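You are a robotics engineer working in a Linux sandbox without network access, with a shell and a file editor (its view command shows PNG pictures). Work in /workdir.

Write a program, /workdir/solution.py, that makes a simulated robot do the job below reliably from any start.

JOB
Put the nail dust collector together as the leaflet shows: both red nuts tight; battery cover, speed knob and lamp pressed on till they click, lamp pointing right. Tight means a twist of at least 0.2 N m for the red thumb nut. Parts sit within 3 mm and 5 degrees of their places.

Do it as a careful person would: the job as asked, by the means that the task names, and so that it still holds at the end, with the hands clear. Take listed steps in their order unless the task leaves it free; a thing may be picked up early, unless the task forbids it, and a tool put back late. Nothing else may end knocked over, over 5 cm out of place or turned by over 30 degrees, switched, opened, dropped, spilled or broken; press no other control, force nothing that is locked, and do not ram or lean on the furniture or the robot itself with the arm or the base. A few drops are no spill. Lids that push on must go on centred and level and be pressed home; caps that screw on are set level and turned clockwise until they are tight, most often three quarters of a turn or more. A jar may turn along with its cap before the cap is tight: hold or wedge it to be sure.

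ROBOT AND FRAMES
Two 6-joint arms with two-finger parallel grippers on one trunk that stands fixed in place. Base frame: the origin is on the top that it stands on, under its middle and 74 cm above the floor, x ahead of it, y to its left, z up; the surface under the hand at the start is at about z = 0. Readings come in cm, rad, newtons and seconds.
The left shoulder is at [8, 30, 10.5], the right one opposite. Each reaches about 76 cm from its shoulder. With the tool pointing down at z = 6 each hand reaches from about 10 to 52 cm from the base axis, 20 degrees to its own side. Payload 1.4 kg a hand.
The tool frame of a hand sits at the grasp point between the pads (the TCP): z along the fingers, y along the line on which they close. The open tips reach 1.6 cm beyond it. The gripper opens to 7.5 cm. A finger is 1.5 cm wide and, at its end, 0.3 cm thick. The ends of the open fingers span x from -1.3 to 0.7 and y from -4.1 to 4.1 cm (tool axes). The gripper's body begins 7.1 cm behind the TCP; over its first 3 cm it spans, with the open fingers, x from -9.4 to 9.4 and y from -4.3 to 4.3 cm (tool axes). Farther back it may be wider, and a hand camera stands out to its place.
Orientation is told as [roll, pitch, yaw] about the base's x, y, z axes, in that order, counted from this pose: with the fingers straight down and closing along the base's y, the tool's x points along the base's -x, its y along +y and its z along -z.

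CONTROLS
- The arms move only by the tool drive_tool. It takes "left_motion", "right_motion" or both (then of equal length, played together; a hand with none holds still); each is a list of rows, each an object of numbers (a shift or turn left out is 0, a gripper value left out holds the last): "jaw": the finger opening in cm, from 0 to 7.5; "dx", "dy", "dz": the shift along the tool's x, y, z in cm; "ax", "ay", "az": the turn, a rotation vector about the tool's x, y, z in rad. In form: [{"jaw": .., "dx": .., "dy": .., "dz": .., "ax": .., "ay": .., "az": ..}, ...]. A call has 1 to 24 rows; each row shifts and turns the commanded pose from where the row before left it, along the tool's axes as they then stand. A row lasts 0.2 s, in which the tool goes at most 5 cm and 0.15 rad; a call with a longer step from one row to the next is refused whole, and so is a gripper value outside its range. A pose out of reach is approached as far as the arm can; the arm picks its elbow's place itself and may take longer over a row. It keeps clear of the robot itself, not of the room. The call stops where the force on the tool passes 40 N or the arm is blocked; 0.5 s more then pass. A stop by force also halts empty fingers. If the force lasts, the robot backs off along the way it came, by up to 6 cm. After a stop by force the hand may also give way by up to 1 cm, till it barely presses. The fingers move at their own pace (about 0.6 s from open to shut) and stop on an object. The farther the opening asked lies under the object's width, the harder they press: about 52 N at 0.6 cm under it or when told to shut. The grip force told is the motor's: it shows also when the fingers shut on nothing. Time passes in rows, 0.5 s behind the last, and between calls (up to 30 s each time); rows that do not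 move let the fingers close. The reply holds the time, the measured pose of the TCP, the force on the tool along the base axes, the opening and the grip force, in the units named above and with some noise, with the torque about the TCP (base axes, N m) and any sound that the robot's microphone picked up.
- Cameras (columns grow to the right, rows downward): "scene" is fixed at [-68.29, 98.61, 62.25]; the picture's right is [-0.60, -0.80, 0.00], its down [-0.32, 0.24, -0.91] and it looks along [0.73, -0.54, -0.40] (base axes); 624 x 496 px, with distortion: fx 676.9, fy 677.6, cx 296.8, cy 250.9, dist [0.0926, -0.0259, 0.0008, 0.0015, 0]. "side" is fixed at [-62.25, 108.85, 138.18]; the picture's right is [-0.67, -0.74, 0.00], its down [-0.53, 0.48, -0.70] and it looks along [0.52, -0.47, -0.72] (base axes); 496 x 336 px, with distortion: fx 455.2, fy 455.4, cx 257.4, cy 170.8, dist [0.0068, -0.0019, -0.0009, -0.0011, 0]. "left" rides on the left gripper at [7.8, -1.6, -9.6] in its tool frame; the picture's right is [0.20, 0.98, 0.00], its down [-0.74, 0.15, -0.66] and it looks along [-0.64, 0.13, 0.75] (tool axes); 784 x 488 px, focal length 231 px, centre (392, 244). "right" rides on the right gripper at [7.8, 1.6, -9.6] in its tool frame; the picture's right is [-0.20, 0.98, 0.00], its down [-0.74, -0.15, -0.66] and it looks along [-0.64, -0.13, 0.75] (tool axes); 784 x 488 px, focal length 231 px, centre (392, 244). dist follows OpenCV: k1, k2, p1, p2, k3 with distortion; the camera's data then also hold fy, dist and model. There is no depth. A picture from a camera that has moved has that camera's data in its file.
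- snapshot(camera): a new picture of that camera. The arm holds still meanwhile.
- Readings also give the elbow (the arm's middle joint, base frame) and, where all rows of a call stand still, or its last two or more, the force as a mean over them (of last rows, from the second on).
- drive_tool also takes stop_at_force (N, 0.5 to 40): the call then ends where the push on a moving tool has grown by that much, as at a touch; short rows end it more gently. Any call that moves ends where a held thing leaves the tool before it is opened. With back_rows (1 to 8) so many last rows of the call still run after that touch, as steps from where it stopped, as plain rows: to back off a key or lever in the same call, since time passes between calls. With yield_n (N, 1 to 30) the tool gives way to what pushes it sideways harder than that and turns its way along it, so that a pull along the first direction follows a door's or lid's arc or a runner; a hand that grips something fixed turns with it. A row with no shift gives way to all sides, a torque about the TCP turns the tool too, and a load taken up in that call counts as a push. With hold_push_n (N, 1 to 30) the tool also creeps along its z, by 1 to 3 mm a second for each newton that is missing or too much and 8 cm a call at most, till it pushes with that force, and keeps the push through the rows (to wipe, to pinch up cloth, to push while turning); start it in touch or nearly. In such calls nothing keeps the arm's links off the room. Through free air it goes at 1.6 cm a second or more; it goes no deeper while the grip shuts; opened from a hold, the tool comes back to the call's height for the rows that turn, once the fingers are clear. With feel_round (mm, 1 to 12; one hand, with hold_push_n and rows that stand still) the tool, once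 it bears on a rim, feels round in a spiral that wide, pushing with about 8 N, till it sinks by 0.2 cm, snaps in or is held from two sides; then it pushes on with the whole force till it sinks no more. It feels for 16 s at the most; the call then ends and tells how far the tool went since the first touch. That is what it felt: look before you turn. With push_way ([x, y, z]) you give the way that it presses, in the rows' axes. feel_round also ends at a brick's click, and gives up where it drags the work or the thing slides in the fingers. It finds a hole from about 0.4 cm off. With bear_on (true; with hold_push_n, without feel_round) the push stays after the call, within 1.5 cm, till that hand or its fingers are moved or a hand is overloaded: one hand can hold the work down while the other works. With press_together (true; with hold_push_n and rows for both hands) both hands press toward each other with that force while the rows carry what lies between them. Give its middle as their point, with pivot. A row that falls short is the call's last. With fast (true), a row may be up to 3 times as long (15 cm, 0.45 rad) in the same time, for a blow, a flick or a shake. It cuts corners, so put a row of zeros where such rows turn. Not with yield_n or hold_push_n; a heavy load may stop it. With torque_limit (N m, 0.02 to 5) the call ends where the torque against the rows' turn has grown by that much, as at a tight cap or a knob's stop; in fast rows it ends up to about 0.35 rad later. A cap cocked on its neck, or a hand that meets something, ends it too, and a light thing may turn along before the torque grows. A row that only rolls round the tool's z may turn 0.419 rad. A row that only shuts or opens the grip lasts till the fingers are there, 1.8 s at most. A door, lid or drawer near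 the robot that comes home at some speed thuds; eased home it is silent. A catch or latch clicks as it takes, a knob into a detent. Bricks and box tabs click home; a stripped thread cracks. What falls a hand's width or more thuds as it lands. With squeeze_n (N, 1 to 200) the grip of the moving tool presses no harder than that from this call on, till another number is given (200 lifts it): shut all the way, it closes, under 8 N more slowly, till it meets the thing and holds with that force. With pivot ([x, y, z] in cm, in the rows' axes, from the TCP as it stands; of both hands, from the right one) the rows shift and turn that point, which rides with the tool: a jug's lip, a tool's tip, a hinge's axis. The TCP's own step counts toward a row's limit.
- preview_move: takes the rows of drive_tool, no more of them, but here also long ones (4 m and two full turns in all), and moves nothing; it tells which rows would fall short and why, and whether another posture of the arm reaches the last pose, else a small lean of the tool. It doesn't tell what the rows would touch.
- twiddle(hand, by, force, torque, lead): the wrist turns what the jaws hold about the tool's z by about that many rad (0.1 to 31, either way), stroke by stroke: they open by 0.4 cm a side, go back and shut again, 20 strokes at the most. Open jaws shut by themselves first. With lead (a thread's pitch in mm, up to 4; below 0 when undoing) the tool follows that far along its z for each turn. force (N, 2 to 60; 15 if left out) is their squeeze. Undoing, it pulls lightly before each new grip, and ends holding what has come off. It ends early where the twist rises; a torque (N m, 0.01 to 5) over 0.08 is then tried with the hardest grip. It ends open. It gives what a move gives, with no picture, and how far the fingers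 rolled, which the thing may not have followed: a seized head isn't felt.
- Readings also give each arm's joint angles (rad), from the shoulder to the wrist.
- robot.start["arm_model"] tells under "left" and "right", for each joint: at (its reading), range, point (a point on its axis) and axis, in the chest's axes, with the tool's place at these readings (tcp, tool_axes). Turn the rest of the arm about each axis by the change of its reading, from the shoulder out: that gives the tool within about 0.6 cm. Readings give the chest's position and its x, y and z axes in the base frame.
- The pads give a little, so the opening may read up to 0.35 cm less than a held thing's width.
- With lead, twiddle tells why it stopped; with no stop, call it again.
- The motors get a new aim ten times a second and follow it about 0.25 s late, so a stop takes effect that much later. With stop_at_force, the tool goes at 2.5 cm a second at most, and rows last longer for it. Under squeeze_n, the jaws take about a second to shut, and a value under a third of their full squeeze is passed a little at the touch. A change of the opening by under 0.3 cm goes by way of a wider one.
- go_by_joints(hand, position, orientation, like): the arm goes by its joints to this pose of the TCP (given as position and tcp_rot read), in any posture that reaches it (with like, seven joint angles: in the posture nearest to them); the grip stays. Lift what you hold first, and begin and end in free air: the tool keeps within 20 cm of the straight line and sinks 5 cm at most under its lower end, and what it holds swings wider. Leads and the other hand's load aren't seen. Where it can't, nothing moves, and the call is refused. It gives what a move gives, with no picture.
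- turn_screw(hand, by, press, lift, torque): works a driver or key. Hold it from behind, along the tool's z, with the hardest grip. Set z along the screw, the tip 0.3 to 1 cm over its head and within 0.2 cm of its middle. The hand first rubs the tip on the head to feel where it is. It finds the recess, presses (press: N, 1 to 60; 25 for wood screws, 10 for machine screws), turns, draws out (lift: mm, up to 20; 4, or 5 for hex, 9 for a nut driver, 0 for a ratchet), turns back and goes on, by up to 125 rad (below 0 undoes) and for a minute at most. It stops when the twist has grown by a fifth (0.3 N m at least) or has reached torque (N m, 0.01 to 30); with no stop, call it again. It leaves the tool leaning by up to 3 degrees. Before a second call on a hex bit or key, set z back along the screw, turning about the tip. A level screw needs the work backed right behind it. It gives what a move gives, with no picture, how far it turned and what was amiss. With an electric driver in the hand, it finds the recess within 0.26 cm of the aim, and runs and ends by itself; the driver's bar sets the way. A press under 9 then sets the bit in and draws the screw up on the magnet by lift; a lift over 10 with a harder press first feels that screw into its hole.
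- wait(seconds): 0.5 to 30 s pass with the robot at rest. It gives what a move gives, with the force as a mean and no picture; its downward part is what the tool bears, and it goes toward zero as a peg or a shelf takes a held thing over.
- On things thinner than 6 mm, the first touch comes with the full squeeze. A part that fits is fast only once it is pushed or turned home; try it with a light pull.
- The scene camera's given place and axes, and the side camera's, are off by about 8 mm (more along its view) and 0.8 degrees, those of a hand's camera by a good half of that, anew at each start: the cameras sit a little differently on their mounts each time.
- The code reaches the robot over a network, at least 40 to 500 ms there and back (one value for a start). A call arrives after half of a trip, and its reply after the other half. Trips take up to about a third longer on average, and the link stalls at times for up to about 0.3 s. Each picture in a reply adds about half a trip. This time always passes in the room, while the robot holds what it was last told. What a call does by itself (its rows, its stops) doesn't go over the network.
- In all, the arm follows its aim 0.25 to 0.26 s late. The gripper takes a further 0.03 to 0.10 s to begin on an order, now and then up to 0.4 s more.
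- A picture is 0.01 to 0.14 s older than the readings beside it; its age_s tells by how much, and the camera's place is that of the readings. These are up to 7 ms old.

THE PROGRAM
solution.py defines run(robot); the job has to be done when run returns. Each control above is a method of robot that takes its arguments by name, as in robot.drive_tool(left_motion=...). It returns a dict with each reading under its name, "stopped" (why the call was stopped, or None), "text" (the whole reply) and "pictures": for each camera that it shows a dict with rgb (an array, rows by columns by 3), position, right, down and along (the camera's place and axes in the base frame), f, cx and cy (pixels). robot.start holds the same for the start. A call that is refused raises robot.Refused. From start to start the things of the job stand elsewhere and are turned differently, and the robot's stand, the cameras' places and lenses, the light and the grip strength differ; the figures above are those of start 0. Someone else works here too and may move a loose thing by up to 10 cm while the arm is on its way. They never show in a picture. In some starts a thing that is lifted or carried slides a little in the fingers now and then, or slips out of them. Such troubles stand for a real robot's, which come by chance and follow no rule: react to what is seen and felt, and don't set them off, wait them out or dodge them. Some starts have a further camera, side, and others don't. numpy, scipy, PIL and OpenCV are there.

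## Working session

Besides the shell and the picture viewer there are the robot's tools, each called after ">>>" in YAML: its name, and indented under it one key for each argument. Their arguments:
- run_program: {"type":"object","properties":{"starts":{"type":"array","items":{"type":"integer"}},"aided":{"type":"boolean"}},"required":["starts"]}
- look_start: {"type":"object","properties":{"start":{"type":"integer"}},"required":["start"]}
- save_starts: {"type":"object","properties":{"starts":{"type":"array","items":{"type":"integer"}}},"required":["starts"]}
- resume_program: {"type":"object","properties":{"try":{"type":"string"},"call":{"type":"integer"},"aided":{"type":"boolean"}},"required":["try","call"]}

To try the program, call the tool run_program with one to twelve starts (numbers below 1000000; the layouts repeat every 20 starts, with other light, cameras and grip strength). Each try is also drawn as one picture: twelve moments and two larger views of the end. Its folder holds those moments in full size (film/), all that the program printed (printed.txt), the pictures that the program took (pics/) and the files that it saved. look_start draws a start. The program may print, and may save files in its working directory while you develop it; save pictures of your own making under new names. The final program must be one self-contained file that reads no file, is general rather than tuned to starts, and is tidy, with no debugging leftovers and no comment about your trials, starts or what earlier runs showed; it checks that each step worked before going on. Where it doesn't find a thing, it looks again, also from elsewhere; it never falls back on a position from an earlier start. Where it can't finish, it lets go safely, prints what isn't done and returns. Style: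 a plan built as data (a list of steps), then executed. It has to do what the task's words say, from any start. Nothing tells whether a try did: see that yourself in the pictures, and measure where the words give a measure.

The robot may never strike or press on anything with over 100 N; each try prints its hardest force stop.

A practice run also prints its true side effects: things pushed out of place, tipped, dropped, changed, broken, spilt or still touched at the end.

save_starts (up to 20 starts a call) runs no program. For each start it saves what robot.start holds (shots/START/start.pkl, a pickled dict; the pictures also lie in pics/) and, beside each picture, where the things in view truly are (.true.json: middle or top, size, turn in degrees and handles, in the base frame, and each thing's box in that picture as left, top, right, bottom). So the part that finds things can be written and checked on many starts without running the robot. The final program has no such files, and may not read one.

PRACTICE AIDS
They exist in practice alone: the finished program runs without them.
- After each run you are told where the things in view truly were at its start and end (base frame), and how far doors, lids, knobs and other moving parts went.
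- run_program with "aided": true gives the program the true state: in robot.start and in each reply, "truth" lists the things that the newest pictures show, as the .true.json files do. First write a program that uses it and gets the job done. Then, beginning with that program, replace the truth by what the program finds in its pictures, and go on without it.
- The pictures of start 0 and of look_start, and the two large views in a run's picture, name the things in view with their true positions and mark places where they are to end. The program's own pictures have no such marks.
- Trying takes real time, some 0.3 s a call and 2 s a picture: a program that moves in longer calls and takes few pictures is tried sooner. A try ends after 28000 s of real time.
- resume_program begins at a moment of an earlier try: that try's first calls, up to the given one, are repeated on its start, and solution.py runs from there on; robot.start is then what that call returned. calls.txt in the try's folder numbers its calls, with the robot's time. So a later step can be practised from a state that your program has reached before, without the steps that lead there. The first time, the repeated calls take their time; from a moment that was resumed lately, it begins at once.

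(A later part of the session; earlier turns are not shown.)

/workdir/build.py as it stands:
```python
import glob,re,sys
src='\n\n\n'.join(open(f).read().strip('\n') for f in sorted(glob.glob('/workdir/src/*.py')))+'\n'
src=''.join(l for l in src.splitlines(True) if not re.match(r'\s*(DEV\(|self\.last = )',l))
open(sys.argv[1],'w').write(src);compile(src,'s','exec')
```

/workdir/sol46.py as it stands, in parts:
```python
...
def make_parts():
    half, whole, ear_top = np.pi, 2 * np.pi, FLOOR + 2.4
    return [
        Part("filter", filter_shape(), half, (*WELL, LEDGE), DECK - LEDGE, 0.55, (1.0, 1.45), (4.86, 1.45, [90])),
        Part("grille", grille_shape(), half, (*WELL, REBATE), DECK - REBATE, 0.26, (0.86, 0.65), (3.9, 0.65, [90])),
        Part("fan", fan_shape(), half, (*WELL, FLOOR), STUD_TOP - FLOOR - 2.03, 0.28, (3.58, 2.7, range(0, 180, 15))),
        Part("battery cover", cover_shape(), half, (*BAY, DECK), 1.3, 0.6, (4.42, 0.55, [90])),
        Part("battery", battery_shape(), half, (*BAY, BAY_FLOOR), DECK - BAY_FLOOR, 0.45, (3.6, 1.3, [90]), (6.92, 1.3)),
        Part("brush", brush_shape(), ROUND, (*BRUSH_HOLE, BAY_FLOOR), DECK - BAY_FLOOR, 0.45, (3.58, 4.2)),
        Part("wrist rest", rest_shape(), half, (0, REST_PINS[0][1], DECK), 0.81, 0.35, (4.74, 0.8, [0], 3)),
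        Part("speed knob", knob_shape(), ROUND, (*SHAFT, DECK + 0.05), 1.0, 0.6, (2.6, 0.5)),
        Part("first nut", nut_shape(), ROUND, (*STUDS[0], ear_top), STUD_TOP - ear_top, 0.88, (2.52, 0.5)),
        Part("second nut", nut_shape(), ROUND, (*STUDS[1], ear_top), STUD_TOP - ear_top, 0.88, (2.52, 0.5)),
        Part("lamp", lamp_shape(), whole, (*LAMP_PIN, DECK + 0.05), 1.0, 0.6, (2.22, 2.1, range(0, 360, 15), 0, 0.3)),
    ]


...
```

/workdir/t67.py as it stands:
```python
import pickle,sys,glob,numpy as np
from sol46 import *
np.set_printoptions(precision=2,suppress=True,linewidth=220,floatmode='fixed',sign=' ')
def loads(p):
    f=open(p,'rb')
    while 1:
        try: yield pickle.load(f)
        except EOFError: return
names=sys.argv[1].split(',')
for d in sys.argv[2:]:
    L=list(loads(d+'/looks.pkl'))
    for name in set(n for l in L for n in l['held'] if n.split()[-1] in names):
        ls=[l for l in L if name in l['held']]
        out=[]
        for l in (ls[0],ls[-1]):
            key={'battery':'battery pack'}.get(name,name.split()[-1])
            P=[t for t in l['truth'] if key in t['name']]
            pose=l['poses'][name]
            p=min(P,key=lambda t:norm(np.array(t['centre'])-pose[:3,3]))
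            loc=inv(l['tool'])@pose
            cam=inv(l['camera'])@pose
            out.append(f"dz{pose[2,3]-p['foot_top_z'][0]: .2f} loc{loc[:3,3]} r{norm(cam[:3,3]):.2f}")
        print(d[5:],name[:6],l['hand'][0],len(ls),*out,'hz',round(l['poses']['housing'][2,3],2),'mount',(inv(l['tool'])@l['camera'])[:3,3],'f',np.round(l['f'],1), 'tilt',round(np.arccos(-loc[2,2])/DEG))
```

>>> run_program:
  starts: [150,153,152,143,141]
  aided: true

```text
start 150: the program ran to its end; ended at 200 s after 130 calls; force stops 0; side effects: none; picture: runs/048_start150/film.png
truly, at the start (base frame, cm): dust collector housing middle [26.4, -17.9, 4.8], turned -76.0 degrees; fan unit middle [22.1, -44.1, 2.0], turned 178.0 degrees; pleated filter middle [31.1, 12.6, 1.3], turned -168.0 degrees; metal grille middle [57.5, 13.1, 0.9], turned 165.0 degrees; battery pack middle [21.6, -67.6, 1.2], turned 177.0 degrees; dust brush middle [52.3, -65.6, 3.4], turned -10.0 degrees; wrist rest middle [57.0, -55.0, 1.7], turned -17.0 degrees; red thumb nut middle [31.4, -55.0, 0.8], turned 51.0 degrees; red thumb nut middle [47.9, -25.7, 0.8], turned -137.0 degrees; battery cover middle [39.5, -59.5, 0.9], turned -62.0 degrees; speed knob middle [7.4, -47.6, 0.9], turned -156.0 degrees; clip-on lamp middle [24.4, -58.2, 4.9], turned 88.0 degrees; sealed red polish bottle middle [-17.4, -72.3, 3.6], turned -180.0 degrees; sealed teal polish bottle middle [-17.4, -79.3, 3.6], turned -169.0 degrees
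truly, at the end (base frame, cm): dust collector housing middle [26.4, -17.9, 4.8], turned -76.0 degrees; fan unit middle [23.9, -18.5, 2.9], turned -76.0 degrees; pleated filter middle [31.1, 12.6, 1.3], turned -168.0 degrees; metal grille middle [57.5, 13.1, 0.9], turned 165.0 degrees; battery pack middle [21.6, -67.6, 1.2], turned 177.0 degrees; dust brush middle [52.3, -65.6, 3.4], turned -10.0 degrees; wrist rest middle [57.0, -55.0, 1.7], turned -17.0 degrees; red thumb nut middle [25.4, -24.3, 4.7], turned 112.0 degrees; red thumb nut middle [22.6, -12.7, 4.7], turned 161.0 degrees; battery cover middle [39.5, -59.5, 0.9], turned -62.0 degrees; speed knob middle [7.4, -47.6, 0.9], turned -156.0 degrees; clip-on lamp middle [24.4, -58.2, 4.9], turned 88.0 degrees; folded purple t-shirt middle [26.6, 72.3, 0.9], turned -91.0 degrees; dust collector leaflet middle [62.1, -20.0, 13.3], turned -90.0 degrees
ALL OK []

start 153: the program ran to its end; ended at 282 s after 147 calls; force stops 0; side effects: none; picture: runs/048_start153/film.png
truly, at the start (base frame, cm): dust collector housing middle [31.0, -20.6, 4.8], turned -90.0 degrees; fan unit middle [13.0, -49.0, 2.0], turned 95.0 degrees; pleated filter middle [20.7, 11.5, 1.3], turned 4.0 degrees; metal grille middle [43.9, 13.1, 0.9], turned -86.0 degrees; battery pack middle [8.4, -63.6, 1.2], turned 29.0 degrees; dust brush middle [47.7, -15.4, 3.4], turned 55.0 degrees; wrist rest middle [55.6, -49.1, 1.7], turned 17.0 degrees; red thumb nut middle [28.8, -61.9, 0.8], turned -180.0 degrees; red thumb nut middle [16.4, -31.8, 0.8], turned -141.0 degrees; battery cover middle [36.2, -47.6, 0.9], turned -154.0 degrees; speed knob middle [21.8, -44.1, 0.9], turned -17.0 degrees; clip-on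 lamp middle [53.6, -60.2, 4.9], turned 74.0 degrees; sealed red polish bottle middle [-17.4, -72.3, 3.6], turned -180.0 degrees; sealed teal polish bottle middle [-17.4, -79.3, 3.6], turned -169.0 degrees; sealed white polish bottle middle [-17.4, -86.3, 2.9], turned -158.0 degrees; sealed pink polish bottle middle [-23.6, -72.3, 3.6], turned 158.0 degrees
truly, at the end (base frame, cm): dust collector housing middle [31.0, -20.6, 4.8], turned -90.0 degrees; fan unit middle [28.5, -20.6, 2.9], turned -90.0 degrees; pleated filter middle [20.7, 11.5, 1.3], turned 4.0 degrees; metal grille middle [43.9, 13.1, 0.9], turned -86.0 degrees; battery pack middle [8.4, -63.6, 1.2], turned 29.0 degrees; dust brush middle [47.7, -15.4, 3.4], turned 55.0 degrees; wrist rest middle [55.6, -49.1, 1.7], turned 17.0 degrees; red thumb nut middle [28.5, -14.6, 4.7], turned -105.0 degrees; red thumb nut middle [28.5, -26.6, 4.7], turned -8.0 degrees; battery cover middle [36.2, -47.6, 0.9], turned -154.0 degrees; speed knob middle [21.8, -44.1, 0.9], turned -17.0 degrees; clip-on lamp middle [53.6, -60.2, 4.9], turned 74.0 degrees; dust collector leaflet middle [62.6, -17.9, 13.3], turned -90.0 degrees
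ALL OK []

start 152: the program ran to its end; ended at 262 s after 127 calls; force stops 0; side effects: none; picture: runs/048_start152/film.png
truly, at the start (base frame, cm): dust collector housing middle [25.7, -5.4, 4.8], turned -161.0 degrees; fan unit middle [20.4, -34.6, 2.0], turned 92.0 degrees; pleated filter middle [26.8, 24.5, 1.3], turned 50.0 degrees; metal grille middle [53.4, 28.9, 0.9], turned -170.0 degrees; battery pack middle [39.7, -63.5, 1.2], turned 22.0 degrees; dust brush middle [11.6, -46.2, 3.4], turned -118.0 degrees; wrist rest middle [45.7, -44.5, 1.7], turned -3.0 degrees; red thumb nut middle [52.6, -54.4, 0.8], turned -69.0 degrees; red thumb nut middle [35.2, -31.5, 0.8], turned 10.0 degrees; battery cover middle [20.7, -49.8, 0.9], turned 0.0 degrees; speed knob middle [29.3, -39.8, 0.9], turned -110.0 degrees; clip-on lamp middle [27.5, -59.3, 4.9], turned -70.0 degrees; dust collector leaflet middle [61.1, -11.1, 13.3], turned -88.0 degrees
truly, at the end (base frame, cm): dust collector housing middle [25.7, -5.4, 4.8], turned -161.0 degrees; fan unit middle [24.8, -3.0, 2.9], turned -161.0 degrees; pleated filter middle [26.8, 24.5, 1.3], turned 50.0 degrees; metal grille middle [53.4, 28.9, 0.9], turned -170.0 degrees; battery pack middle [39.7, -63.5, 1.2], turned 22.0 degrees; dust brush middle [11.6, -46.2, 3.4], turned -118.0 degrees; wrist rest middle [45.7, -44.5, 1.7], turned -3.0 degrees; red thumb nut middle [19.2, -5.0, 4.7], turned -156.0 degrees; red thumb nut middle [30.6, -1.1, 4.7], turned 121.0 degrees; battery cover middle [20.7, -49.8, 0.9], turned 0.0 degrees; speed knob middle [29.3, -39.8, 0.9], turned -110.0 degrees; clip-on lamp middle [27.5, -59.3, 4.9], turned -70.0 degrees; folded purple t-shirt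 middle [26.6, 82.3, 0.9], turned -91.0 degrees; dust collector leaflet middle [61.1, -11.1, 13.3], turned -88.0 degrees
ALL OK []

start 143: the program ran to its end; ended at 229 s after 124 calls; force stops 0; side effects: none; picture: runs/048_start143/film.png
truly, at the start (base frame, cm): dust collector housing middle [24.7, 5.4, 4.8], turned 176.0 degrees; fan unit middle [17.5, -19.1, 2.0], turned -10.0 degrees; pleated filter middle [22.7, 28.8, 1.3], turned -1.0 degrees; metal grille middle [48.7, 53.0, 0.9], turned 135.0 degrees; battery pack middle [23.6, -32.1, 1.2], turned -3.0 degrees; dust brush middle [46.1, -25.7, 3.4], turned -85.0 degrees; wrist rest middle [55.2, -21.2, 1.7], turned 90.0 degrees; red thumb nut middle [38.0, -12.0, 0.8], turned -60.0 degrees; red thumb nut middle [29.9, -21.5, 0.8], turned 161.0 degrees; battery cover middle [38.3, -27.3, 0.9], turned -81.0 degrees; speed knob middle [40.2, -20.1, 0.9], turned 52.0 degrees; clip-on lamp middle [37.6, -42.0, 4.9], turned 157.0 degrees; dust collector leaflet middle [61.0, 14.8, 13.3], turned -92.0 degrees
truly, at the end (base frame, cm): dust collector housing middle [24.7, 5.4, 4.8], turned 176.0 degrees; fan unit middle [25.0, 7.9, 2.9], turned 176.0 degrees; pleated filter middle [22.7, 28.8, 1.3], turned -1.0 degrees; metal grille middle [48.7, 53.0, 0.9], turned 135.0 degrees; battery pack middle [23.6, -32.1, 1.2], turned -3.0 degrees; dust brush middle [46.1, -25.7, 3.4], turned -85.0 degrees; wrist rest middle [55.2, -21.2, 1.7], turned 90.0 degrees; red thumb nut middle [18.9, 8.3, 4.7], turned -47.0 degrees; red thumb nut middle [30.9, 7.5, 4.7], turned -52.0 degrees; battery cover middle [38.3, -27.3, 0.9], turned -81.0 degrees; speed knob middle [40.2, -20.1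, 0.9], turned 52.0 degrees; clip-on lamp middle [37.6, -42.0, 4.9], turned 157.0 degrees; dust collector leaflet middle [61.0, 14.8, 13.3], turned -92.0 degrees
ALL OK []

start 141: the program ran to its end; ended at 289 s after 150 calls; force stops 0; side effects: none; picture: runs/048_start141/film.png
truly, at the start (base frame, cm): dust collector housing middle [37.7, 23.0, 4.8], turned -86.0 degrees; fan unit middle [21.2, -11.6, 2.0], turned -168.0 degrees; pleated filter middle [20.7, 50.1, 1.3], turned -177.0 degrees; metal grille middle [51.4, 56.1, 0.9], turned -38.0 degrees; battery pack middle [22.2, -25.7, 1.2], turned -78.0 degrees; dust brush middle [51.5, -33.1, 3.4], turned -72.0 degrees; wrist rest middle [49.3, -11.5, 1.7], turned -90.0 degrees; red thumb nut middle [14.1, 14.0, 0.8], turned -74.0 degrees; red thumb nut middle [65.1, -7.3, 0.8], turned -32.0 degrees; battery cover middle [37.4, -12.3, 0.9], turned 75.0 degrees; speed knob middle [36.6, -1.4, 0.9], turned -129.0 degrees; clip-on lamp middle [43.7, -26.9, 4.9], turned -12.0 degrees; dust collector leaflet middle [63.1, 18.8, 13.3], turned -90.0 degrees
truly, at the end (base frame, cm): dust collector housing middle [37.7, 23.0, 4.8], turned -86.0 degrees; fan unit middle [35.3, 22.8, 2.9], turned -86.0 degrees; pleated filter middle [20.7, 50.1, 1.3], turned -177.0 degrees; metal grille middle [51.4, 56.1, 0.9], turned -38.0 degrees; battery pack middle [22.2, -25.7, 1.2], turned -78.0 degrees; dust brush middle [51.5, -33.1, 3.4], turned -72.0 degrees; wrist rest middle [49.3, -11.5, 1.7], turned -90.0 degrees; red thumb nut middle [34.7, 28.8, 4.7], turned -25.0 degrees; red thumb nut middle [35.7, 16.8, 4.7], turned 62.0 degrees; battery cover middle [37.4, -12.3, 0.9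], turned 75.0 degrees; speed knob middle [36.6, -1.4, 0.9], turned -129.0 degrees; clip-on lamp middle [43.7, -26.9, 4.9], turned -12.0 degrees; dust collector leaflet middle [63.1, 18.8, 13.3], turned -90.0 degrees; sealed white polish bottle middle [-17.4, -46.3, 2.9], turned -158.0 degrees; sealed teal polish bottle middle [-17.4, -39.3, 3.6], turned -169.0 degrees
ALL OK []
```

```bash
cd /workdir && for d in runs/048_start*; do grep -E "> (first|second) nut ins|> fan ins" $d/log.txt | awk -v d=$d '{k=$2; if(k!=p && p!="")print d, n, last; if(k!=p)n=0; n++; p=k; last=$0} END{print d,n,last}' | sed -E 's/ +/ /g;s/runs.//;s/\] \[.*\] [-0-9.]+ True/]/'; grep -E "^place" $d/log.txt; done;  python t67.py nut runs/048_start* | cut -c1-125
```

```text
048_start141 8 > fan ins [ 0.03 0.06 0.06 0.01] T[ 0.03 0.07] z0.00 yaw0 tilt0
048_start141 8 > first nut ins [ 0.02 0.13 0.48 0.12] T[-0.06 -0.11] z0.60 yaw61 tilt0
048_start141 8 > second nut ins [-0.03 0.13 0.50 0.16] T[ 0.11 0.05] z0.60 yaw148 tilt0
048_start143 6 > fan ins [ 0.02 -0.06 0.02 -0.15] T[-0.12 -0.04] z0.00 yaw0 tilt0
048_start143 5 > first nut ins [ 0.06 -0.03 0.60 0.10] T[-0.10 -0.05] z0.60 yaw132 tilt0
048_start143 8 > second nut ins [-0.06 0.06 0.56 -0.05] T[ 0.05 -0.01] z0.60 yaw136 tilt0
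048_start150 12 > fan ins [-0.07 -0.03 0.01 0.08] T[-0.02 -0.10] z0.00 yaw0 tilt0
048_start150 9 > first nut ins [ 0.03 0.17 0.38 -0.05] T[-0.02 0.05] z0.60 yaw-122 tilt0
048_start150 7 > second nut ins [ 0.02 0.06 0.51 0.22] T[ 0.03 -0.04] z0.60 yaw-173 tilt0
048_start152 8 > fan ins [-0.06 -0.05 -0.08 -0.03] T[ 0.10 0.01] z0.00 yaw0 tilt0
048_start152 7 > first nut ins [ 0.05 0.01 0.64 0.11] T[-0.09 0.00] z0.60 yaw-78 tilt0
048_start152 11 > second nut ins [-0.06 -0.00 0.44 -0.13] T[ 0.08 -0.02] z0.60 yaw5 tilt0
048_start153 10 > fan ins [-0.07 -0.05 0.03 0.21] T[ 0.10 -0.02] z0.00 yaw0 tilt0
048_start153 8 > first nut ins [ 0.02 0.06 0.55 -0.09] T[-0.06 -0.02] z0.60 yaw-15 tilt0
048_start153 9 > second nut ins [-0.04 0.07 0.50 0.32] T[ 0.06 -0.03] z0.60 yaw82 tilt0
048_start141 second l 6 dz 0.46 loc[ 0.26  0.03  2.26] r14.86 dz-0.11 loc[-0.14  0.02  2.05] r12.95 hz -0.01 mount [ 7.32 -1.
048_start141 first  l 4 dz-0.04 loc[-0.11  0.02  2.12] r12.99 dz-0.13 loc[-0.08  0.03  2.13] r12.98 hz -0.01 mount [ 7.32 -1.
048_start143 second r 4 dz 0.03 loc[-0.14 -0.00  2.03] r13.45 dz-0.05 loc[-0.12 -0.00  2.02] r13.44 hz -0.01 mount [ 6.97  1.
048_start143 first  r 4 dz-0.05 loc[-0.19 -0.01  2.06] r13.51 dz-0.01 loc[-0.19 -0.01  2.07] r13.51 hz -0.01 mount [ 6.97  1.
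048_start150 second r 4 dz-0.01 loc[-0.21  0.00  2.05] r14.01 dz-0.10 loc[-0.19 -0.00  2.09] r14.04 hz -0.01 mount [ 7.37  1.
048_start150 first  r 4 dz 0.03 loc[-0.24 -0.01  2.15] r14.11 dz-0.23 loc[-0.19 -0.02  2.18] r14.11 hz -0.0 mount [ 7.37  1.8
048_start152 second r 4 dz 0.34 loc[-0.39  0.01  2.06] r14.27 dz-0.09 loc[-0.30  0.00  2.11] r14.27 hz -0.0 mount [ 7.67  1.2
048_start152 first  r 4 dz-0.03 loc[-0.21  0.01  2.13] r14.23 dz 0.03 loc[-0.19  0.02  2.18] r14.26 hz -0.0 mount [ 7.67  1.2
048_start153 second r 6 dz 0.27 loc[-0.70 -0.29  2.42] r15.33 dz-0.10 loc[-0.16  0.02  2.21] r14.81 hz -0.01 mount [ 8.14  2.
048_start153 first  r 4 dz-0.01 loc[-0.08  0.01  2.16] r14.72 dz-0.06 loc[-0.07  0.01  2.19] r14.74 hz -0.01 mount [ 8.14  2.
```

```bash
cd /workdir && sed -i 's/STUD_TOP - ear_top, 0.88,/STUD_TOP - ear_top, 0.82,/' src/h_parts.py && python build.py solution.py && python lint.py solution.py; awk 'length>130' solution.py | wc -l; cp solution.py sol49.py; cp -r src src_bak49; md5sum solution.py; diff sol46.py solution.py
```

```text
unused global run
0
223d5b4b34769c6a0bfbd655966f8c94  solution.py
484c484
<         self.torque = np.array(reply[self.hand + "_ft_torque"])
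---
>         self.force, self.torque = (np.array(reply[self.hand + key]) for key in ("_force", "_ft_torque"))
960c960,963
<         """Moves a guess to where most pictures put the thing; returns how well its edges and colour then fit, and the guess."""
---
>         """Moves a guess, as far as its doubt allows, to where most pictures put the thing.
> 
>         Returns how well its edges and colour then fit, and the guess.
>         """
963c966,967
<         guess = pose @ from_twist(np.median(twists + [np.zeros(6)], 0)), doubt / 6, carrier
---
>         twist = doubt @ np.linalg.solve(doubt + NUDGE, np.median(twists + [np.zeros(6)], 0))
>         guess = pose @ from_twist(twist), doubt / 6, carrier
1157,1158c1161,1162
<         Part("first nut", nut_shape(), ROUND, (*STUDS[0], ear_top), STUD_TOP - ear_top, 0.88, (2.52, 0.5)),
<         Part("second nut", nut_shape(), ROUND, (*STUDS[1], ear_top), STUD_TOP - ear_top, 0.88, (2.52, 0.5)),
---
>         Part("first nut", nut_shape(), ROUND, (*STUDS[0], ear_top), STUD_TOP - ear_top, 0.82, (2.52, 0.5)),
>         Part("second nut", nut_shape(), ROUND, (*STUDS[1], ear_top), STUD_TOP - ear_top, 0.82, (2.52, 0.5)),
1243c1247,1249
<         if arm.leeway(ends).min() < 0.015:
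---
>         probes = hand_probes(SIDES[arm.hand], opening)
>         behind_tips = carry(way[0], probes[probes[:, Z] < -2])
>         if arm.leeway(ends).min() < 0.015 or (behind_tips[:, Z] - behind_tips[:, 3]).min() < 0.3:
1375a1382
> BEARING = 17  # Newtons; a reading over this is more than the joints' friction.
1468a1476
>         A hand that comes to bear on something relaxes and stays there.
1476a1485,1487
>             if arm.force[Z] > BEARING:
>                 self.move({arm: arm.joints})
>                 break
```

>>> run_program:
  starts: [162,163,164,165,166,167,168,169,170,171,172,173]

```text
start 162: the program ran to its end; ended at 1232 s after 638 calls; force stops 0; side effects: none; picture: runs/049_start162/film.png
truly, at the start (base frame, cm): dust collector housing middle [26.1, -6.3, 4.8], turned -16.0 degrees; fan unit middle [28.6, -32.7, 2.0], turned -88.0 degrees; pleated filter middle [24.2, 27.0, 1.3], turned -96.0 degrees; metal grille middle [55.3, 27.9, 0.9], turned -150.0 degrees; battery pack middle [11.5, -50.5, 1.2], turned 26.0 degrees; dust brush middle [30.7, -65.5, 3.4], turned 46.0 degrees; wrist rest middle [57.1, -49.1, 1.7], turned -114.0 degrees; red thumb nut middle [21.0, -53.5, 0.8], turned -26.0 degrees; red thumb nut middle [17.9, -39.2, 0.8], turned -109.0 degrees; battery cover middle [36.8, -47.0, 0.9], turned -93.0 degrees; speed knob middle [39.1, -34.7, 0.9], turned 18.0 degrees; clip-on lamp middle [28.7, -49.2, 4.9], turned 96.0 degrees; sealed red polish bottle middle [-17.4, -62.3, 3.6], turned -180.0 degrees; sealed teal polish bottle middle [-17.4, -69.3, 3.6], turned -169.0 degrees; dust collector leaflet middle [59.0, -10.2, 13.3], turned -94.0 degrees; sealed white polish bottle middle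 [-17.4, -76.3, 2.9], turned -158.0 degrees
truly, at the end (base frame, cm): dust collector housing middle [26.1, -6.3, 4.8], turned -16.0 degrees; fan unit middle [25.3, -8.7, 2.9], turned -16.0 degrees; pleated filter middle [25.4, -8.8, 6.5], turned -16.0 degrees; metal grille middle [25.4, -8.8, 8.8], turned 163.0 degrees; dust brush middle [40.8, -5.4, 10.9], turned 135.0 degrees; wrist rest middle [28.1, 0.6, 10.2], turned 163.0 degrees; red thumb nut middle [19.6, -7.0, 4.1], turned 60.0 degrees; red thumb nut middle [31.1, -10.4, 4.1], turned -8.0 degrees; battery cover middle [12.1, -4.8, 9.4], turned -16.0 degrees; speed knob middle [37.7, -15.5, 9.5], turned 46.0 degrees; clip-on lamp middle [16.0, 2.5, 13.5], turned -16.0 degrees; folded purple t-shirt middle [26.6, 82.3, 0.9], turned -91.0 degrees; sealed red polish bottle middle [-17.4, -62.3, 3.6], turned -180.0 degrees
The dust collector is put together.

start 163: the program ran to its end; ended at 1285 s after 640 calls; force stops 0; side effects: none; picture: runs/049_start163/film.png
truly, at the start (base frame, cm): dust collector housing middle [24.7, 5.4, 4.8], turned 176.0 degrees; fan unit middle [17.5, -19.1, 2.0], turned -10.0 degrees; pleated filter middle [22.7, 28.8, 1.3], turned -1.0 degrees; metal grille middle [48.7, 53.0, 0.9], turned 135.0 degrees; battery pack middle [23.6, -32.1, 1.2], turned -3.0 degrees; dust brush middle [46.1, -25.7, 3.4], turned -85.0 degrees; wrist rest middle [55.2, -21.2, 1.7], turned 90.0 degrees; red thumb nut middle [38.0, -12.0, 0.8], turned -60.0 degrees; red thumb nut middle [29.9, -21.5, 0.8], turned 161.0 degrees; battery cover middle [38.3, -27.3, 0.9], turned -81.0 degrees; speed knob middle [40.2, -20.1, 0.9], turned 52.0 degrees; clip-on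 lamp middle [37.6, -42.0, 4.9], turned 157.0 degrees; dust collector leaflet middle [61.0, 14.8, 13.3], turned -92.0 degrees
truly, at the end (base frame, cm): dust collector housing middle [24.6, 5.3, 4.8], turned 176.0 degrees; fan unit middle [24.7, 7.8, 2.9], turned 176.0 degrees; pleated filter middle [24.7, 7.8, 6.5], turned -4.0 degrees; metal grille middle [24.6, 7.9, 8.8], turned -4.0 degrees; battery pack middle [38.5, 6.9, 8.7], turned 176.0 degrees; dust brush middle [10.5, 1.2, 10.9], turned 31.0 degrees; wrist rest middle [24.2, -1.8, 10.2], turned -3.0 degrees; red thumb nut middle [18.7, 8.2, 4.1], turned 84.0 degrees; battery cover middle [38.5, 7.0, 9.4], turned -4.0 degrees; speed knob middle [11.1, 11.7, 9.5], turned 108.0 degrees; clip-on lamp middle [36.3, -1.0, 13.5], turned 176.0 degrees; sealed teal polish bottle middle [-17.4, -49.3, 3.6], turned -169.0 degrees; sealed white polish bottle middle [-17.4, -56.3, 2.9], turned -158.0 degrees; sealed red polish bottle middle [-17.4, -42.3, 3.6], turned -180.0 degrees
The dust collector is put together.

start 164: the program ran to its end; ended at 1234 s after 802 calls; force stops 0; side effects: none; picture: runs/049_start164/film.png
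truly, at the start (base frame, cm): dust collector housing middle [33.1, 23.5, 4.8], turned 4.0 degrees; fan unit middle [11.2, -12.9, 2.0], turned 172.0 degrees; pleated filter middle [26.7, 50.5, 1.3], turned -130.0 degrees; metal grille middle [54.2, 47.5, 0.9], turned 169.0 degrees; battery pack middle [33.5, -30.1, 1.2], turned 80.0 degrees; dust brush middle [16.0, 3.4, 3.4], turned 139.0 degrees; wrist rest middle [34.6, 3.5, 1.7], turned 24.0 degrees; red thumb nut middle [13.0, -33.4, 0.8], turned 3.0 degrees; red thumb nut middle [32.8, -16.8, 0.8], turned -66.0 degrees; battery cover middle [44.8, -33.4, 0.9], turned -144.0 degrees; speed knob middle [44.4, -25.4, 0.9], turned 152.0 degrees; clip-on lamp middle [28.1, -40.5, 4.9], turned -174.0 degrees; dust collector leaflet middle [61.9, 7.2, 13.3], turned -90.0 degrees
truly, at the end (base frame, cm): dust collector housing middle [33.0, 23.4, 4.8], turned 4.0 degrees; fan unit middle [33.2, 20.9, 2.9], turned -176.0 degrees; pleated filter middle [33.1, 20.8, 6.5], turned -176.0 degrees; metal grille middle [33.2, 20.8, 8.8], turned -176.0 degrees; battery pack middle [19.4, 20.0, 8.7], turned -176.0 degrees; dust brush middle [46.4, 29.4, 10.9], turned -142.0 degrees; wrist rest middle [32.4, 30.6, 10.2], turned 4.0 degrees; red thumb nut middle [39.1, 21.3, 4.1], turned -79.0 degrees; battery cover middle [19.4, 20.0, 9.4], turned 4.0 degrees; speed knob middle [47.1, 18.9, 9.5], turned -84.0 degrees; clip-on lamp middle [20.5, 28.2, 13.5], turned 4.0 degrees; sealed teal polish bottle middle [-17.4, -49.3, 3.6], turned -169.0 degrees; sealed red polish bottle middle [-17.4, -42.3, 3.6], turned -180.0 degrees; sealed white polish bottle middle [-17.4, -56.3, 2.9], turned -158.0 degrees
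place wrist rest: the wrist rest is not where it should be
The dust collector is put together.

start 165: the program ran to its end; ended at 1317 s after 731 calls; force stops 0; side effects: none; picture: runs/049_start165/film.png
truly, at the start (base frame, cm): dust collector housing middle [35.1, 19.6, 4.8], turned -88.0 degrees; fan unit middle [18.8, -7.6, 2.0], turned -141.0 degrees; pleated filter middle [17.9, 50.6, 1.3], turned -18.0 degrees; metal grille middle [45.2, 60.5, 0.9], turned -63.0 degrees; battery pack middle [17.0, -19.9, 1.2], turned -75.0 degrees; dust brush middle [13.2, 11.1, 3.4], turned 12.0 degrees; wrist rest middle [48.3, -11.1, 1.7], turned -92.0 degrees; red thumb nut middle [62.8, -14.1, 0.8], turned -16.0 degrees; red thumb nut middle [49.1, 16.8, 0.8], turned -140.0 degrees; battery cover middle [34.5, -8.1, 0.9], turned -102.0 degrees; speed knob middle [41.2, -1.0, 0.9], turned -29.0 degrees; clip-on lamp middle [39.2, -29.8, 4.9], turned -158.0 degrees; dust collector leaflet middle [62.2, 14.3, 13.3], turned -90.0 degrees
truly, at the end (base frame, cm): dust collector housing middle [35.0, 19.7, 4.8], turned -88.0 degrees; fan unit middle [32.6, 19.7, 2.9], turned -88.0 degrees; pleated filter middle [32.5, 19.8, 6.5], turned -88.0 degrees; metal grille middle [32.5, 19.7, 8.8], turned -88.0 degrees; battery pack middle [32.1, 33.5, 8.7], turned 92.0 degrees; dust brush middle [40.5, 6.1, 10.9], turned -1.0 degrees; wrist rest middle [42.2, 19.9, 10.2], turned -88.0 degrees; red thumb nut middle [32.7, 13.7, 4.1], turned 43.0 degrees; red thumb nut middle [32.4, 25.7, 4.1], turned 163.0 degrees; battery cover middle [32.1, 33.5, 9.4], turned -88.0 degrees; speed knob middle [29.9, 5.8, 9.5], turned -88.0 degrees;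 clip-on lamp middle [40.3, 32.0, 13.5], turned -88.0 degrees; sealed white polish bottle middle [-17.4, -46.3, 2.9], turned -158.0 degrees; sealed teal polish bottle middle [-17.4, -39.3, 3.6], turned -169.0 degrees
The dust collector is put together.

start 166: the program ran to its end; ended at 1049 s after 640 calls; force stops 0; side effects: none; picture: runs/049_start166/film.png
truly, at the start (base frame, cm): dust collector housing middle [31.9, 21.2, 4.8], turned -104.0 degrees; fan unit middle [17.2, -7.9, 2.0], turned -104.0 degrees; pleated filter middle [21.6, 54.8, 1.3], turned 134.0 degrees; metal grille middle [58.4, 56.2, 0.9], turned -66.0 degrees; battery pack middle [22.4, -27.1, 1.2], turned 16.0 degrees; dust brush middle [54.2, -7.2, 3.4], turned -45.0 degrees; wrist rest middle [49.1, -23.2, 1.7], turned -73.0 degrees; red thumb nut middle [43.1, -2.2, 0.8], turned -155.0 degrees; red thumb nut middle [36.6, -5.9, 0.8], turned 56.0 degrees; battery cover middle [33.2, -20.0, 0.9], turned -84.0 degrees; speed knob middle [36.0, -0.5, 0.9], turned 104.0 degrees; clip-on lamp middle [36.2, -29.1, 4.9], turned -100.0 degrees; dust collector leaflet middle [62.9, 20.3, 13.3], turned -89.0 degrees
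truly, at the end (base frame, cm): dust collector housing middle [31.8, 21.2, 4.8], turned -104.0 degrees; fan unit middle [29.4, 21.9, 2.9], turned -104.0 degrees; pleated filter middle [29.4, 21.9, 6.5], turned -104.0 degrees; metal grille middle [29.4, 21.8, 8.8], turned -104.0 degrees; battery pack middle [32.7, 35.2, 8.7], turned 76.0 degrees; dust brush middle [33.3, 6.7, 10.9], turned -29.0 degrees; wrist rest middle [38.7, 19.5, 10.2], turned 76.0 degrees; red thumb nut middle [27.9, 16.0, 4.1], turned -94.0 degrees; battery cover middle [32.7, 35.2, 9.4], turned 76.0 degrees; speed knob middle [23.1, 9.2, 9.5], turned 135.0 degrees; clip-on lamp middle [40.2, 31.7, 13.5], turned -104.0 degrees; sealed white polish bottle middle [-17.4, -46.3, 2.9], turned -158.0 degrees; sealed teal polish bottle middle [-17.4, -39.3, 3.6], turned -169.0 degrees
press on lamp: the lamp is not where it should be
The dust collector is put together.

start 167: the program ran to its end; ended at 1315 s after 714 calls; force stops 0; side effects: none; picture: runs/049_start167/film.png
truly, at the start (base frame, cm): dust collector housing middle [32.9, 24.5, 4.8], turned -91.0 degrees; fan unit middle [21.8, -2.3, 2.0], turned -109.0 degrees; pleated filter middle [8.7, 48.3, 1.3], turned 66.0 degrees; metal grille middle [46.7, 60.7, 0.9], turned 155.0 degrees; battery pack middle [16.7, -28.7, 1.2], turned 104.0 degrees; dust brush middle [37.7, 2.3, 3.4], turned -22.0 degrees; wrist rest middle [60.3, -15.9, 1.7], turned 82.0 degrees; red thumb nut middle [36.8, -20.4, 0.8], turned -114.0 degrees; red thumb nut middle [16.3, 16.4, 0.8], turned -109.0 degrees; battery cover middle [37.7, -12.9, 0.9], turned -114.0 degrees; speed knob middle [39.0, -3.6, 0.9], turned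 -73.0 degrees; clip-on lamp middle [28.1, -17.6, 4.9], turned 82.0 degrees; dust collector leaflet middle [60.5, 23.2, 13.3], turned -83.0 degrees
truly, at the end (base frame, cm): dust collector housing middle [32.8, 24.5, 4.8], turned -91.0 degrees; fan unit middle [30.4, 24.6, 2.9], turned -91.0 degrees; pleated filter middle [30.4, 24.6, 6.5], turned -91.0 degrees; metal grille middle [30.4, 24.5, 8.8], turned 88.0 degrees; battery pack middle [30.6, 38.3, 8.7], turned 89.0 degrees; dust brush middle [37.6, 10.6, 10.9], turned -8.0 degrees; wrist rest middle [40.0, 24.3, 10.2], turned -91.0 degrees; red thumb nut middle [30.5, 30.5, 4.1], turned -41.0 degrees; red thumb nut middle [30.2, 18.5, 4.1], turned -20.0 degrees; battery cover middle [30.7, 38.3, 9.4], turned -91.0 degrees; speed knob middle [27.0, 10.8, 9.5], turned 14.0 degrees; clip-on lamp middle [38.7, 36.5, 13.5], turned -91.0 degrees; sealed white polish bottle middle [-17.4, -46.3, 2.9], turned -158.0 degrees; sealed teal polish bottle middle [-17.4, -39.3, 3.6], turned -169.0 degrees; sealed red polish bottle middle [-17.4, -32.3, 3.6], turned -180.0 degrees
The dust collector is put together.

start 168: the program ran to its end; ended at 1261 s after 790 calls; force stops 0; side effects: none; picture: runs/049_start168/film.png
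truly, at the start (base frame, cm): dust collector housing middle [29.3, 18.7, 4.8], turned -86.0 degrees; fan unit middle [27.2, -8.8, 2.0], turned -89.0 degrees; pleated filter middle [13.3, 49.5, 1.3], turned 71.0 degrees; metal grille middle [41.0, 55.1, 0.9], turned -125.0 degrees; battery pack middle [28.4, -27.1, 1.2], turned 78.0 degrees; dust brush middle [47.7, -1.4, 3.4], turned 82.0 degrees; wrist rest middle [60.6, -16.3, 1.7], turned -48.0 degrees; red thumb nut middle [9.9, -0.5, 0.8], turned -115.0 degrees; red thumb nut middle [19.3, -9.1, 0.8], turned 1.0 degrees; battery cover middle [40.2, -21.4, 0.9], turned -125.0 degrees; speed knob middle [43.5, -6.9, 0.9], turned -104.0 degrees; clip-on lamp middle [44.1, -32.9, 4.9], turned 8.0 degrees; dust collector leaflet middle [62.8, 18.8, 13.3], turned -92.0 degrees
truly, at the end (base frame, cm): dust collector housing middle [29.3, 18.6, 4.8], turned -86.0 degrees; fan unit middle [26.8, 18.4, 2.9], turned -86.0 degrees; pleated filter middle [26.8, 18.5, 6.5], turned -86.0 degrees; metal grille middle [26.9, 18.5, 8.8], turned 94.0 degrees; battery pack middle [25.7, 32.2, 8.7], turned -86.0 degrees; dust brush middle [35.2, 5.2, 10.9], turned 102.0 degrees; wrist rest middle [36.5, 19.2, 10.2], turned 94.0 degrees; red thumb nut middle [27.2, 12.5, 4.1], turned -99.0 degrees; red thumb nut middle [26.4, 24.4, 4.1], turned 41.0 degrees; battery cover middle [25.8, 32.2, 9.4], turned 94.0 degrees; speed knob middle [24.8, 4.5, 9.5], turned -85.0 degrees; clip-on lamp middle [34.0, 31.2, 13.5], turned -86.0 degrees; sealed white polish bottle middle [-17.4, -46.3, 2.9], turned -158.0 degrees
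place first nut: the first nut is not where it should be
place battery: the left arm was held up (stopped in row 7 (left hand): the held thing left the tool; the commanded pose is now the measured one)
place wrist rest: the wrist rest is not where it should be
The dust collector is put together.

start 169: the program ran to its end; ended at 1111 s after 678 calls; force stops 1, the hardest at 40 N; side effects: none; picture: runs/049_start169/film.png
truly, at the start (base frame, cm): dust collector housing middle [23.8, 4.2, 4.8], turned -4.0 degrees; fan unit middle [20.5, -29.4, 2.0], turned -89.0 degrees; pleated filter middle [30.5, 32.1, 1.3], turned -52.0 degrees; metal grille middle [58.2, 33.1, 0.9], turned 172.0 degrees; battery pack middle [31.0, -16.1, 1.2], turned -88.0 degrees; dust brush middle [34.0, -48.6, 3.4], turned -156.0 degrees; wrist rest middle [48.6, -35.6, 1.7], turned -94.0 degrees; red thumb nut middle [46.4, 8.0, 0.8], turned 6.0 degrees; red thumb nut middle [60.8, -29.5, 0.8], turned 23.0 degrees; battery cover middle [34.6, -40.3, 0.9], turned -78.0 degrees; speed knob middle [39.4, -31.8, 0.9], turned -64.0 degrees; clip-on lamp middle [20.4, -49.1, 4.9], turned -37.0 degrees; dust collector leaflet middle [62.7, 0.7, 13.3], turned -89.0 degrees
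truly, at the end (base frame, cm): dust collector housing middle [23.8, 4.2, 4.8], turned -4.0 degrees; fan unit middle [23.7, 1.7, 2.9], turned 175.0 degrees; pleated filter middle [23.7, 1.6, 6.5], turned -4.0 degrees; metal grille middle [23.6, 1.8, 8.8], turned 176.0 degrees; battery pack middle [9.8, 2.7, 8.7], turned -4.0 degrees; dust brush middle [38.1, 8.2, 10.9], turned -100.0 degrees; wrist rest middle [24.4, 11.4, 10.2], turned -4.0 degrees; red thumb nut middle [29.6, 1.2, 4.1], turned -88.0 degrees; battery cover middle [9.9, 2.7, 9.4], turned -4.0 degrees; speed knob middle [37.2, -2.3, 9.5], turned -23.0 degrees; clip-on lamp middle [12.1, 10.7, 13.5], turned -4.0 degrees; sealed red polish bottle middle [-17.4, -52.3, 3.6], turned -180.0 degrees; sealed teal polish bottle middle [-17.4, -59.3, 3.6], turned -169.0 degrees
place second nut: the right arm was held up (stopped in row 5 (right hand): the force on the tool passed its limit at 40 N (the readings are from after the stop); the commanded pose is now the measured one)
The dust collector is put together.

start 170: the program ran to its end; ended at 1092 s after 637 calls; force stops 0; side effects: none; picture: runs/049_start170/film.png
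truly, at the start (base frame, cm): dust collector housing middle [26.4, -17.9, 4.8], turned -76.0 degrees; fan unit middle [22.1, -44.1, 2.0], turned 178.0 degrees; pleated filter middle [31.1, 12.6, 1.3], turned -168.0 degrees; metal grille middle [57.5, 13.1, 0.9], turned 165.0 degrees; battery pack middle [21.6, -67.6, 1.2], turned 177.0 degrees; dust brush middle [52.3, -65.6, 3.4], turned -10.0 degrees; wrist rest middle [57.0, -55.0, 1.7], turned -17.0 degrees; red thumb nut middle [31.4, -55.0, 0.8], turned 51.0 degrees; red thumb nut middle [47.9, -25.7, 0.8], turned -137.0 degrees; battery cover middle [39.5, -59.5, 0.9], turned -62.0 degrees; speed knob middle [7.4, -47.6, 0.9], turned -156.0 degrees; clip-on lamp middle [24.4, -58.2, 4.9], turned 88.0 degrees
truly, at the end (base frame, cm): dust collector housing middle [26.4, -18.0, 4.8], turned -76.0 degrees; fan unit middle [23.9, -18.6, 2.9], turned -76.0 degrees; pleated filter middle [23.9, -18.6, 6.5], turned -76.0 degrees; metal grille middle [23.9, -18.6, 8.8], turned 103.0 degrees; battery pack middle [20.6, -5.1, 8.7], turned -77.0 degrees; dust brush middle [34.5, -30.2, 10.9], turned 63.0 degrees; wrist rest middle [33.3, -16.2, 10.2], turned 104.0 degrees; red thumb nut middle [22.5, -12.7, 4.1], turned 134.0 degrees; battery cover middle [20.7, -5.1, 9.4], turned -77.0 degrees; speed knob middle [24.3, -32.7, 9.5], turned -67.0 degrees; clip-on lamp middle [29.0, -4.8, 13.5], turned -76.0 degrees; folded purple t-shirt middle [26.6, 72.3, 0.9], turned -91.0 degrees
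place brush: the housing is not where it should be
The dust collector is put together.

start 171: the program ran to its end; ended at 1232 s after 708 calls; force stops 0; side effects: none; picture: runs/049_start171/film.png
truly, at the start (base frame, cm): dust collector housing middle [36.3, -7.2, 4.8], turned -95.0 degrees; fan unit middle [22.0, -34.5, 2.0], turned 13.0 degrees; pleated filter middle [26.5, 31.8, 1.3], turned -100.0 degrees; metal grille middle [56.6, 24.6, 0.9], turned -180.0 degrees; battery pack middle [59.0, -50.4, 1.2], turned -135.0 degrees; dust brush middle [35.8, -31.6, 3.4], turned -78.0 degrees; wrist rest middle [48.7, -39.2, 1.7], turned -91.0 degrees; red thumb nut middle [16.2, -15.7, 0.8], turned -14.0 degrees; red thumb nut middle [27.5, -60.6, 0.8], turned 177.0 degrees; battery cover middle [28.2, -49.5, 0.9], turned -67.0 degrees; speed knob middle [41.8, -38.1, 0.9], turned -79.0 degrees; clip-on lamp middle [39.6, -53.7, 4.9], turned 78.0 degrees; sealed red polish bottle middle [-17.4, -62.3, 3.6], turned -180.0 degrees; dust collector leaflet middle [63.0, -8.2, 13.3], turned -91.0 degrees
truly, at the end (base frame, cm): dust collector housing middle [36.3, -7.0, 4.8], turned -95.0 degrees; fan unit middle [33.8, -6.8, 2.9], turned 85.0 degrees; pleated filter middle [33.8, -6.7, 6.5], turned 85.0 degrees; metal grille middle [33.7, -6.9, 8.8], turned 85.0 degrees; battery pack middle [35.0, 7.0, 8.7], turned 85.0 degrees; dust brush middle [39.9, -21.3, 10.9], turned -144.0 degrees; wrist rest middle [43.4, -7.7, 10.2], turned 85.0 degrees; red thumb nut middle [34.3, -0.8, 4.1], turned 173.0 degrees; red thumb nut middle [33.2, -12.8, 4.1], turned -132.0 degrees; battery cover middle [35.0, 7.0, 9.4], turned -95.0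 degrees; speed knob middle [29.5, -20.2, 9.5], turned -53.0 degrees; clip-on lamp middle [42.9, 4.6, 13.5], turned -96.0 degrees; folded purple t-shirt middle [26.6, 82.3, 0.9], turned -91.0 degrees; sealed red polish bottle middle [-17.4, -62.3, 3.6], turned -180.0 degrees
place battery: the battery does not go in
place brush: the brush is not where it should be
The dust collector is put together.

start 172: the program ran to its end; ended at 1082 s after 662 calls; force stops 0; side effects: none; picture: runs/049_start172/film.png
truly, at the start (base frame, cm): dust collector housing middle [25.7, -5.4, 4.8], turned -161.0 degrees; fan unit middle [20.4, -34.6, 2.0], turned 92.0 degrees; pleated filter middle [26.8, 24.5, 1.3], turned 50.0 degrees; metal grille middle [53.4, 28.9, 0.9], turned -170.0 degrees; battery pack middle [39.7, -63.5, 1.2], turned 22.0 degrees; dust brush middle [11.6, -46.2, 3.4], turned -118.0 degrees; wrist rest middle [45.7, -44.5, 1.7], turned -3.0 degrees; red thumb nut middle [52.6, -54.4, 0.8], turned -69.0 degrees; red thumb nut middle [35.2, -31.5, 0.8], turned 10.0 degrees; battery cover middle [20.7, -49.8, 0.9], turned 0.0 degrees; speed knob middle [29.3, -39.8, 0.9], turned -110.0 degrees; clip-on lamp middle [27.5, -59.3, 4.9], turned -70.0 degrees; dust collector leaflet middle [61.1, -11.1, 13.3], turned -88.0 degrees
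truly, at the end (base frame, cm): dust collector housing middle [25.6, -5.5, 4.8], turned -161.0 degrees; fan unit middle [24.7, -3.1, 2.9], turned -161.0 degrees; pleated filter middle [24.7, -3.2, 6.5], turned -161.0 degrees; metal grille middle [24.7, -3.1, 8.8], turned -161.0 degrees; battery pack middle [37.8, 1.4, 8.7], turned -161.0 degrees; dust brush middle [14.1, -14.6, 10.9], turned 21.0 degrees; wrist rest middle [27.9, -12.3, 10.2], turned 19.0 degrees; red thumb nut middle [19.1, -5.1, 4.1], turned 176.0 degrees; red thumb nut middle [30.4, -1.2, 4.1], turned 102.0 degrees; battery cover middle [37.8, 1.4, 9.4], turned -161.0 degrees; speed knob middle [10.7, -4.7, 9.5], turned -17.0 degrees; clip-on lamp middle [38.9, -6.8, 13.5], turned -161.0 degrees; folded purple t-shirt middle [26.6, 82.3, 0.9], turned -91.0 degrees; sealed red polish bottle middle [-17.4, -62.3, 3.6], turned -180.0 degrees
The dust collector is put together.

start 173: the program ran to its end; ended at 1151 s after 669 calls; force stops 0; side effects: none; picture: runs/049_start173/film.png
truly, at the start (base frame, cm): dust collector housing middle [31.0, -20.6, 4.8], turned -90.0 degrees; fan unit middle [13.0, -49.0, 2.0], turned 95.0 degrees; pleated filter middle [20.7, 11.5, 1.3], turned 4.0 degrees; metal grille middle [43.9, 13.1, 0.9], turned -86.0 degrees; battery pack middle [8.4, -63.6, 1.2], turned 29.0 degrees; dust brush middle [47.7, -15.4, 3.4], turned 55.0 degrees; wrist rest middle [55.6, -49.1, 1.7], turned 17.0 degrees; red thumb nut middle [28.8, -61.9, 0.8], turned -180.0 degrees; red thumb nut middle [16.4, -31.8, 0.8], turned -141.0 degrees; battery cover middle [36.2, -47.6, 0.9], turned -154.0 degrees; speed knob middle [21.8, -44.1, 0.9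], turned -17.0 degrees; clip-on lamp middle [53.6, -60.2, 4.9], turned 74.0 degrees; sealed red polish bottle middle [-17.4, -72.3, 3.6], turned -180.0 degrees; sealed teal polish bottle middle [-17.4, -79.3, 3.6], turned -169.0 degrees
truly, at the end (base frame, cm): dust collector housing middle [30.9, -20.5, 4.8], turned -90.0 degrees; fan unit middle [28.4, -20.5, 2.9], turned -90.0 degrees; pleated filter middle [28.5, -20.6, 6.5], turned 90.0 degrees; metal grille middle [28.4, -20.4, 8.8], turned -90.0 degrees; battery pack middle [28.5, -6.7, 8.7], turned 90.0 degrees; dust brush middle [35.8, -34.3, 10.9], turned 40.0 degrees; wrist rest middle [38.1, -20.5, 10.2], turned 90.0 degrees; red thumb nut middle [28.5, -14.5, 4.1], turned -133.0 degrees; red thumb nut middle [28.4, -26.5, 4.1], turned -92.0 degrees; battery cover middle [28.5, -6.7, 9.4], turned -90.0 degrees; speed knob middle [25.4, -34.3, 9.5], turned 13.0 degrees; clip-on lamp middle [36.6, -8.4, 13.5], turned -91.0 degrees; folded purple t-shirt middle [26.6, 72.3, 0.9], turned -91.0 degrees
The dust collector is put together.
```

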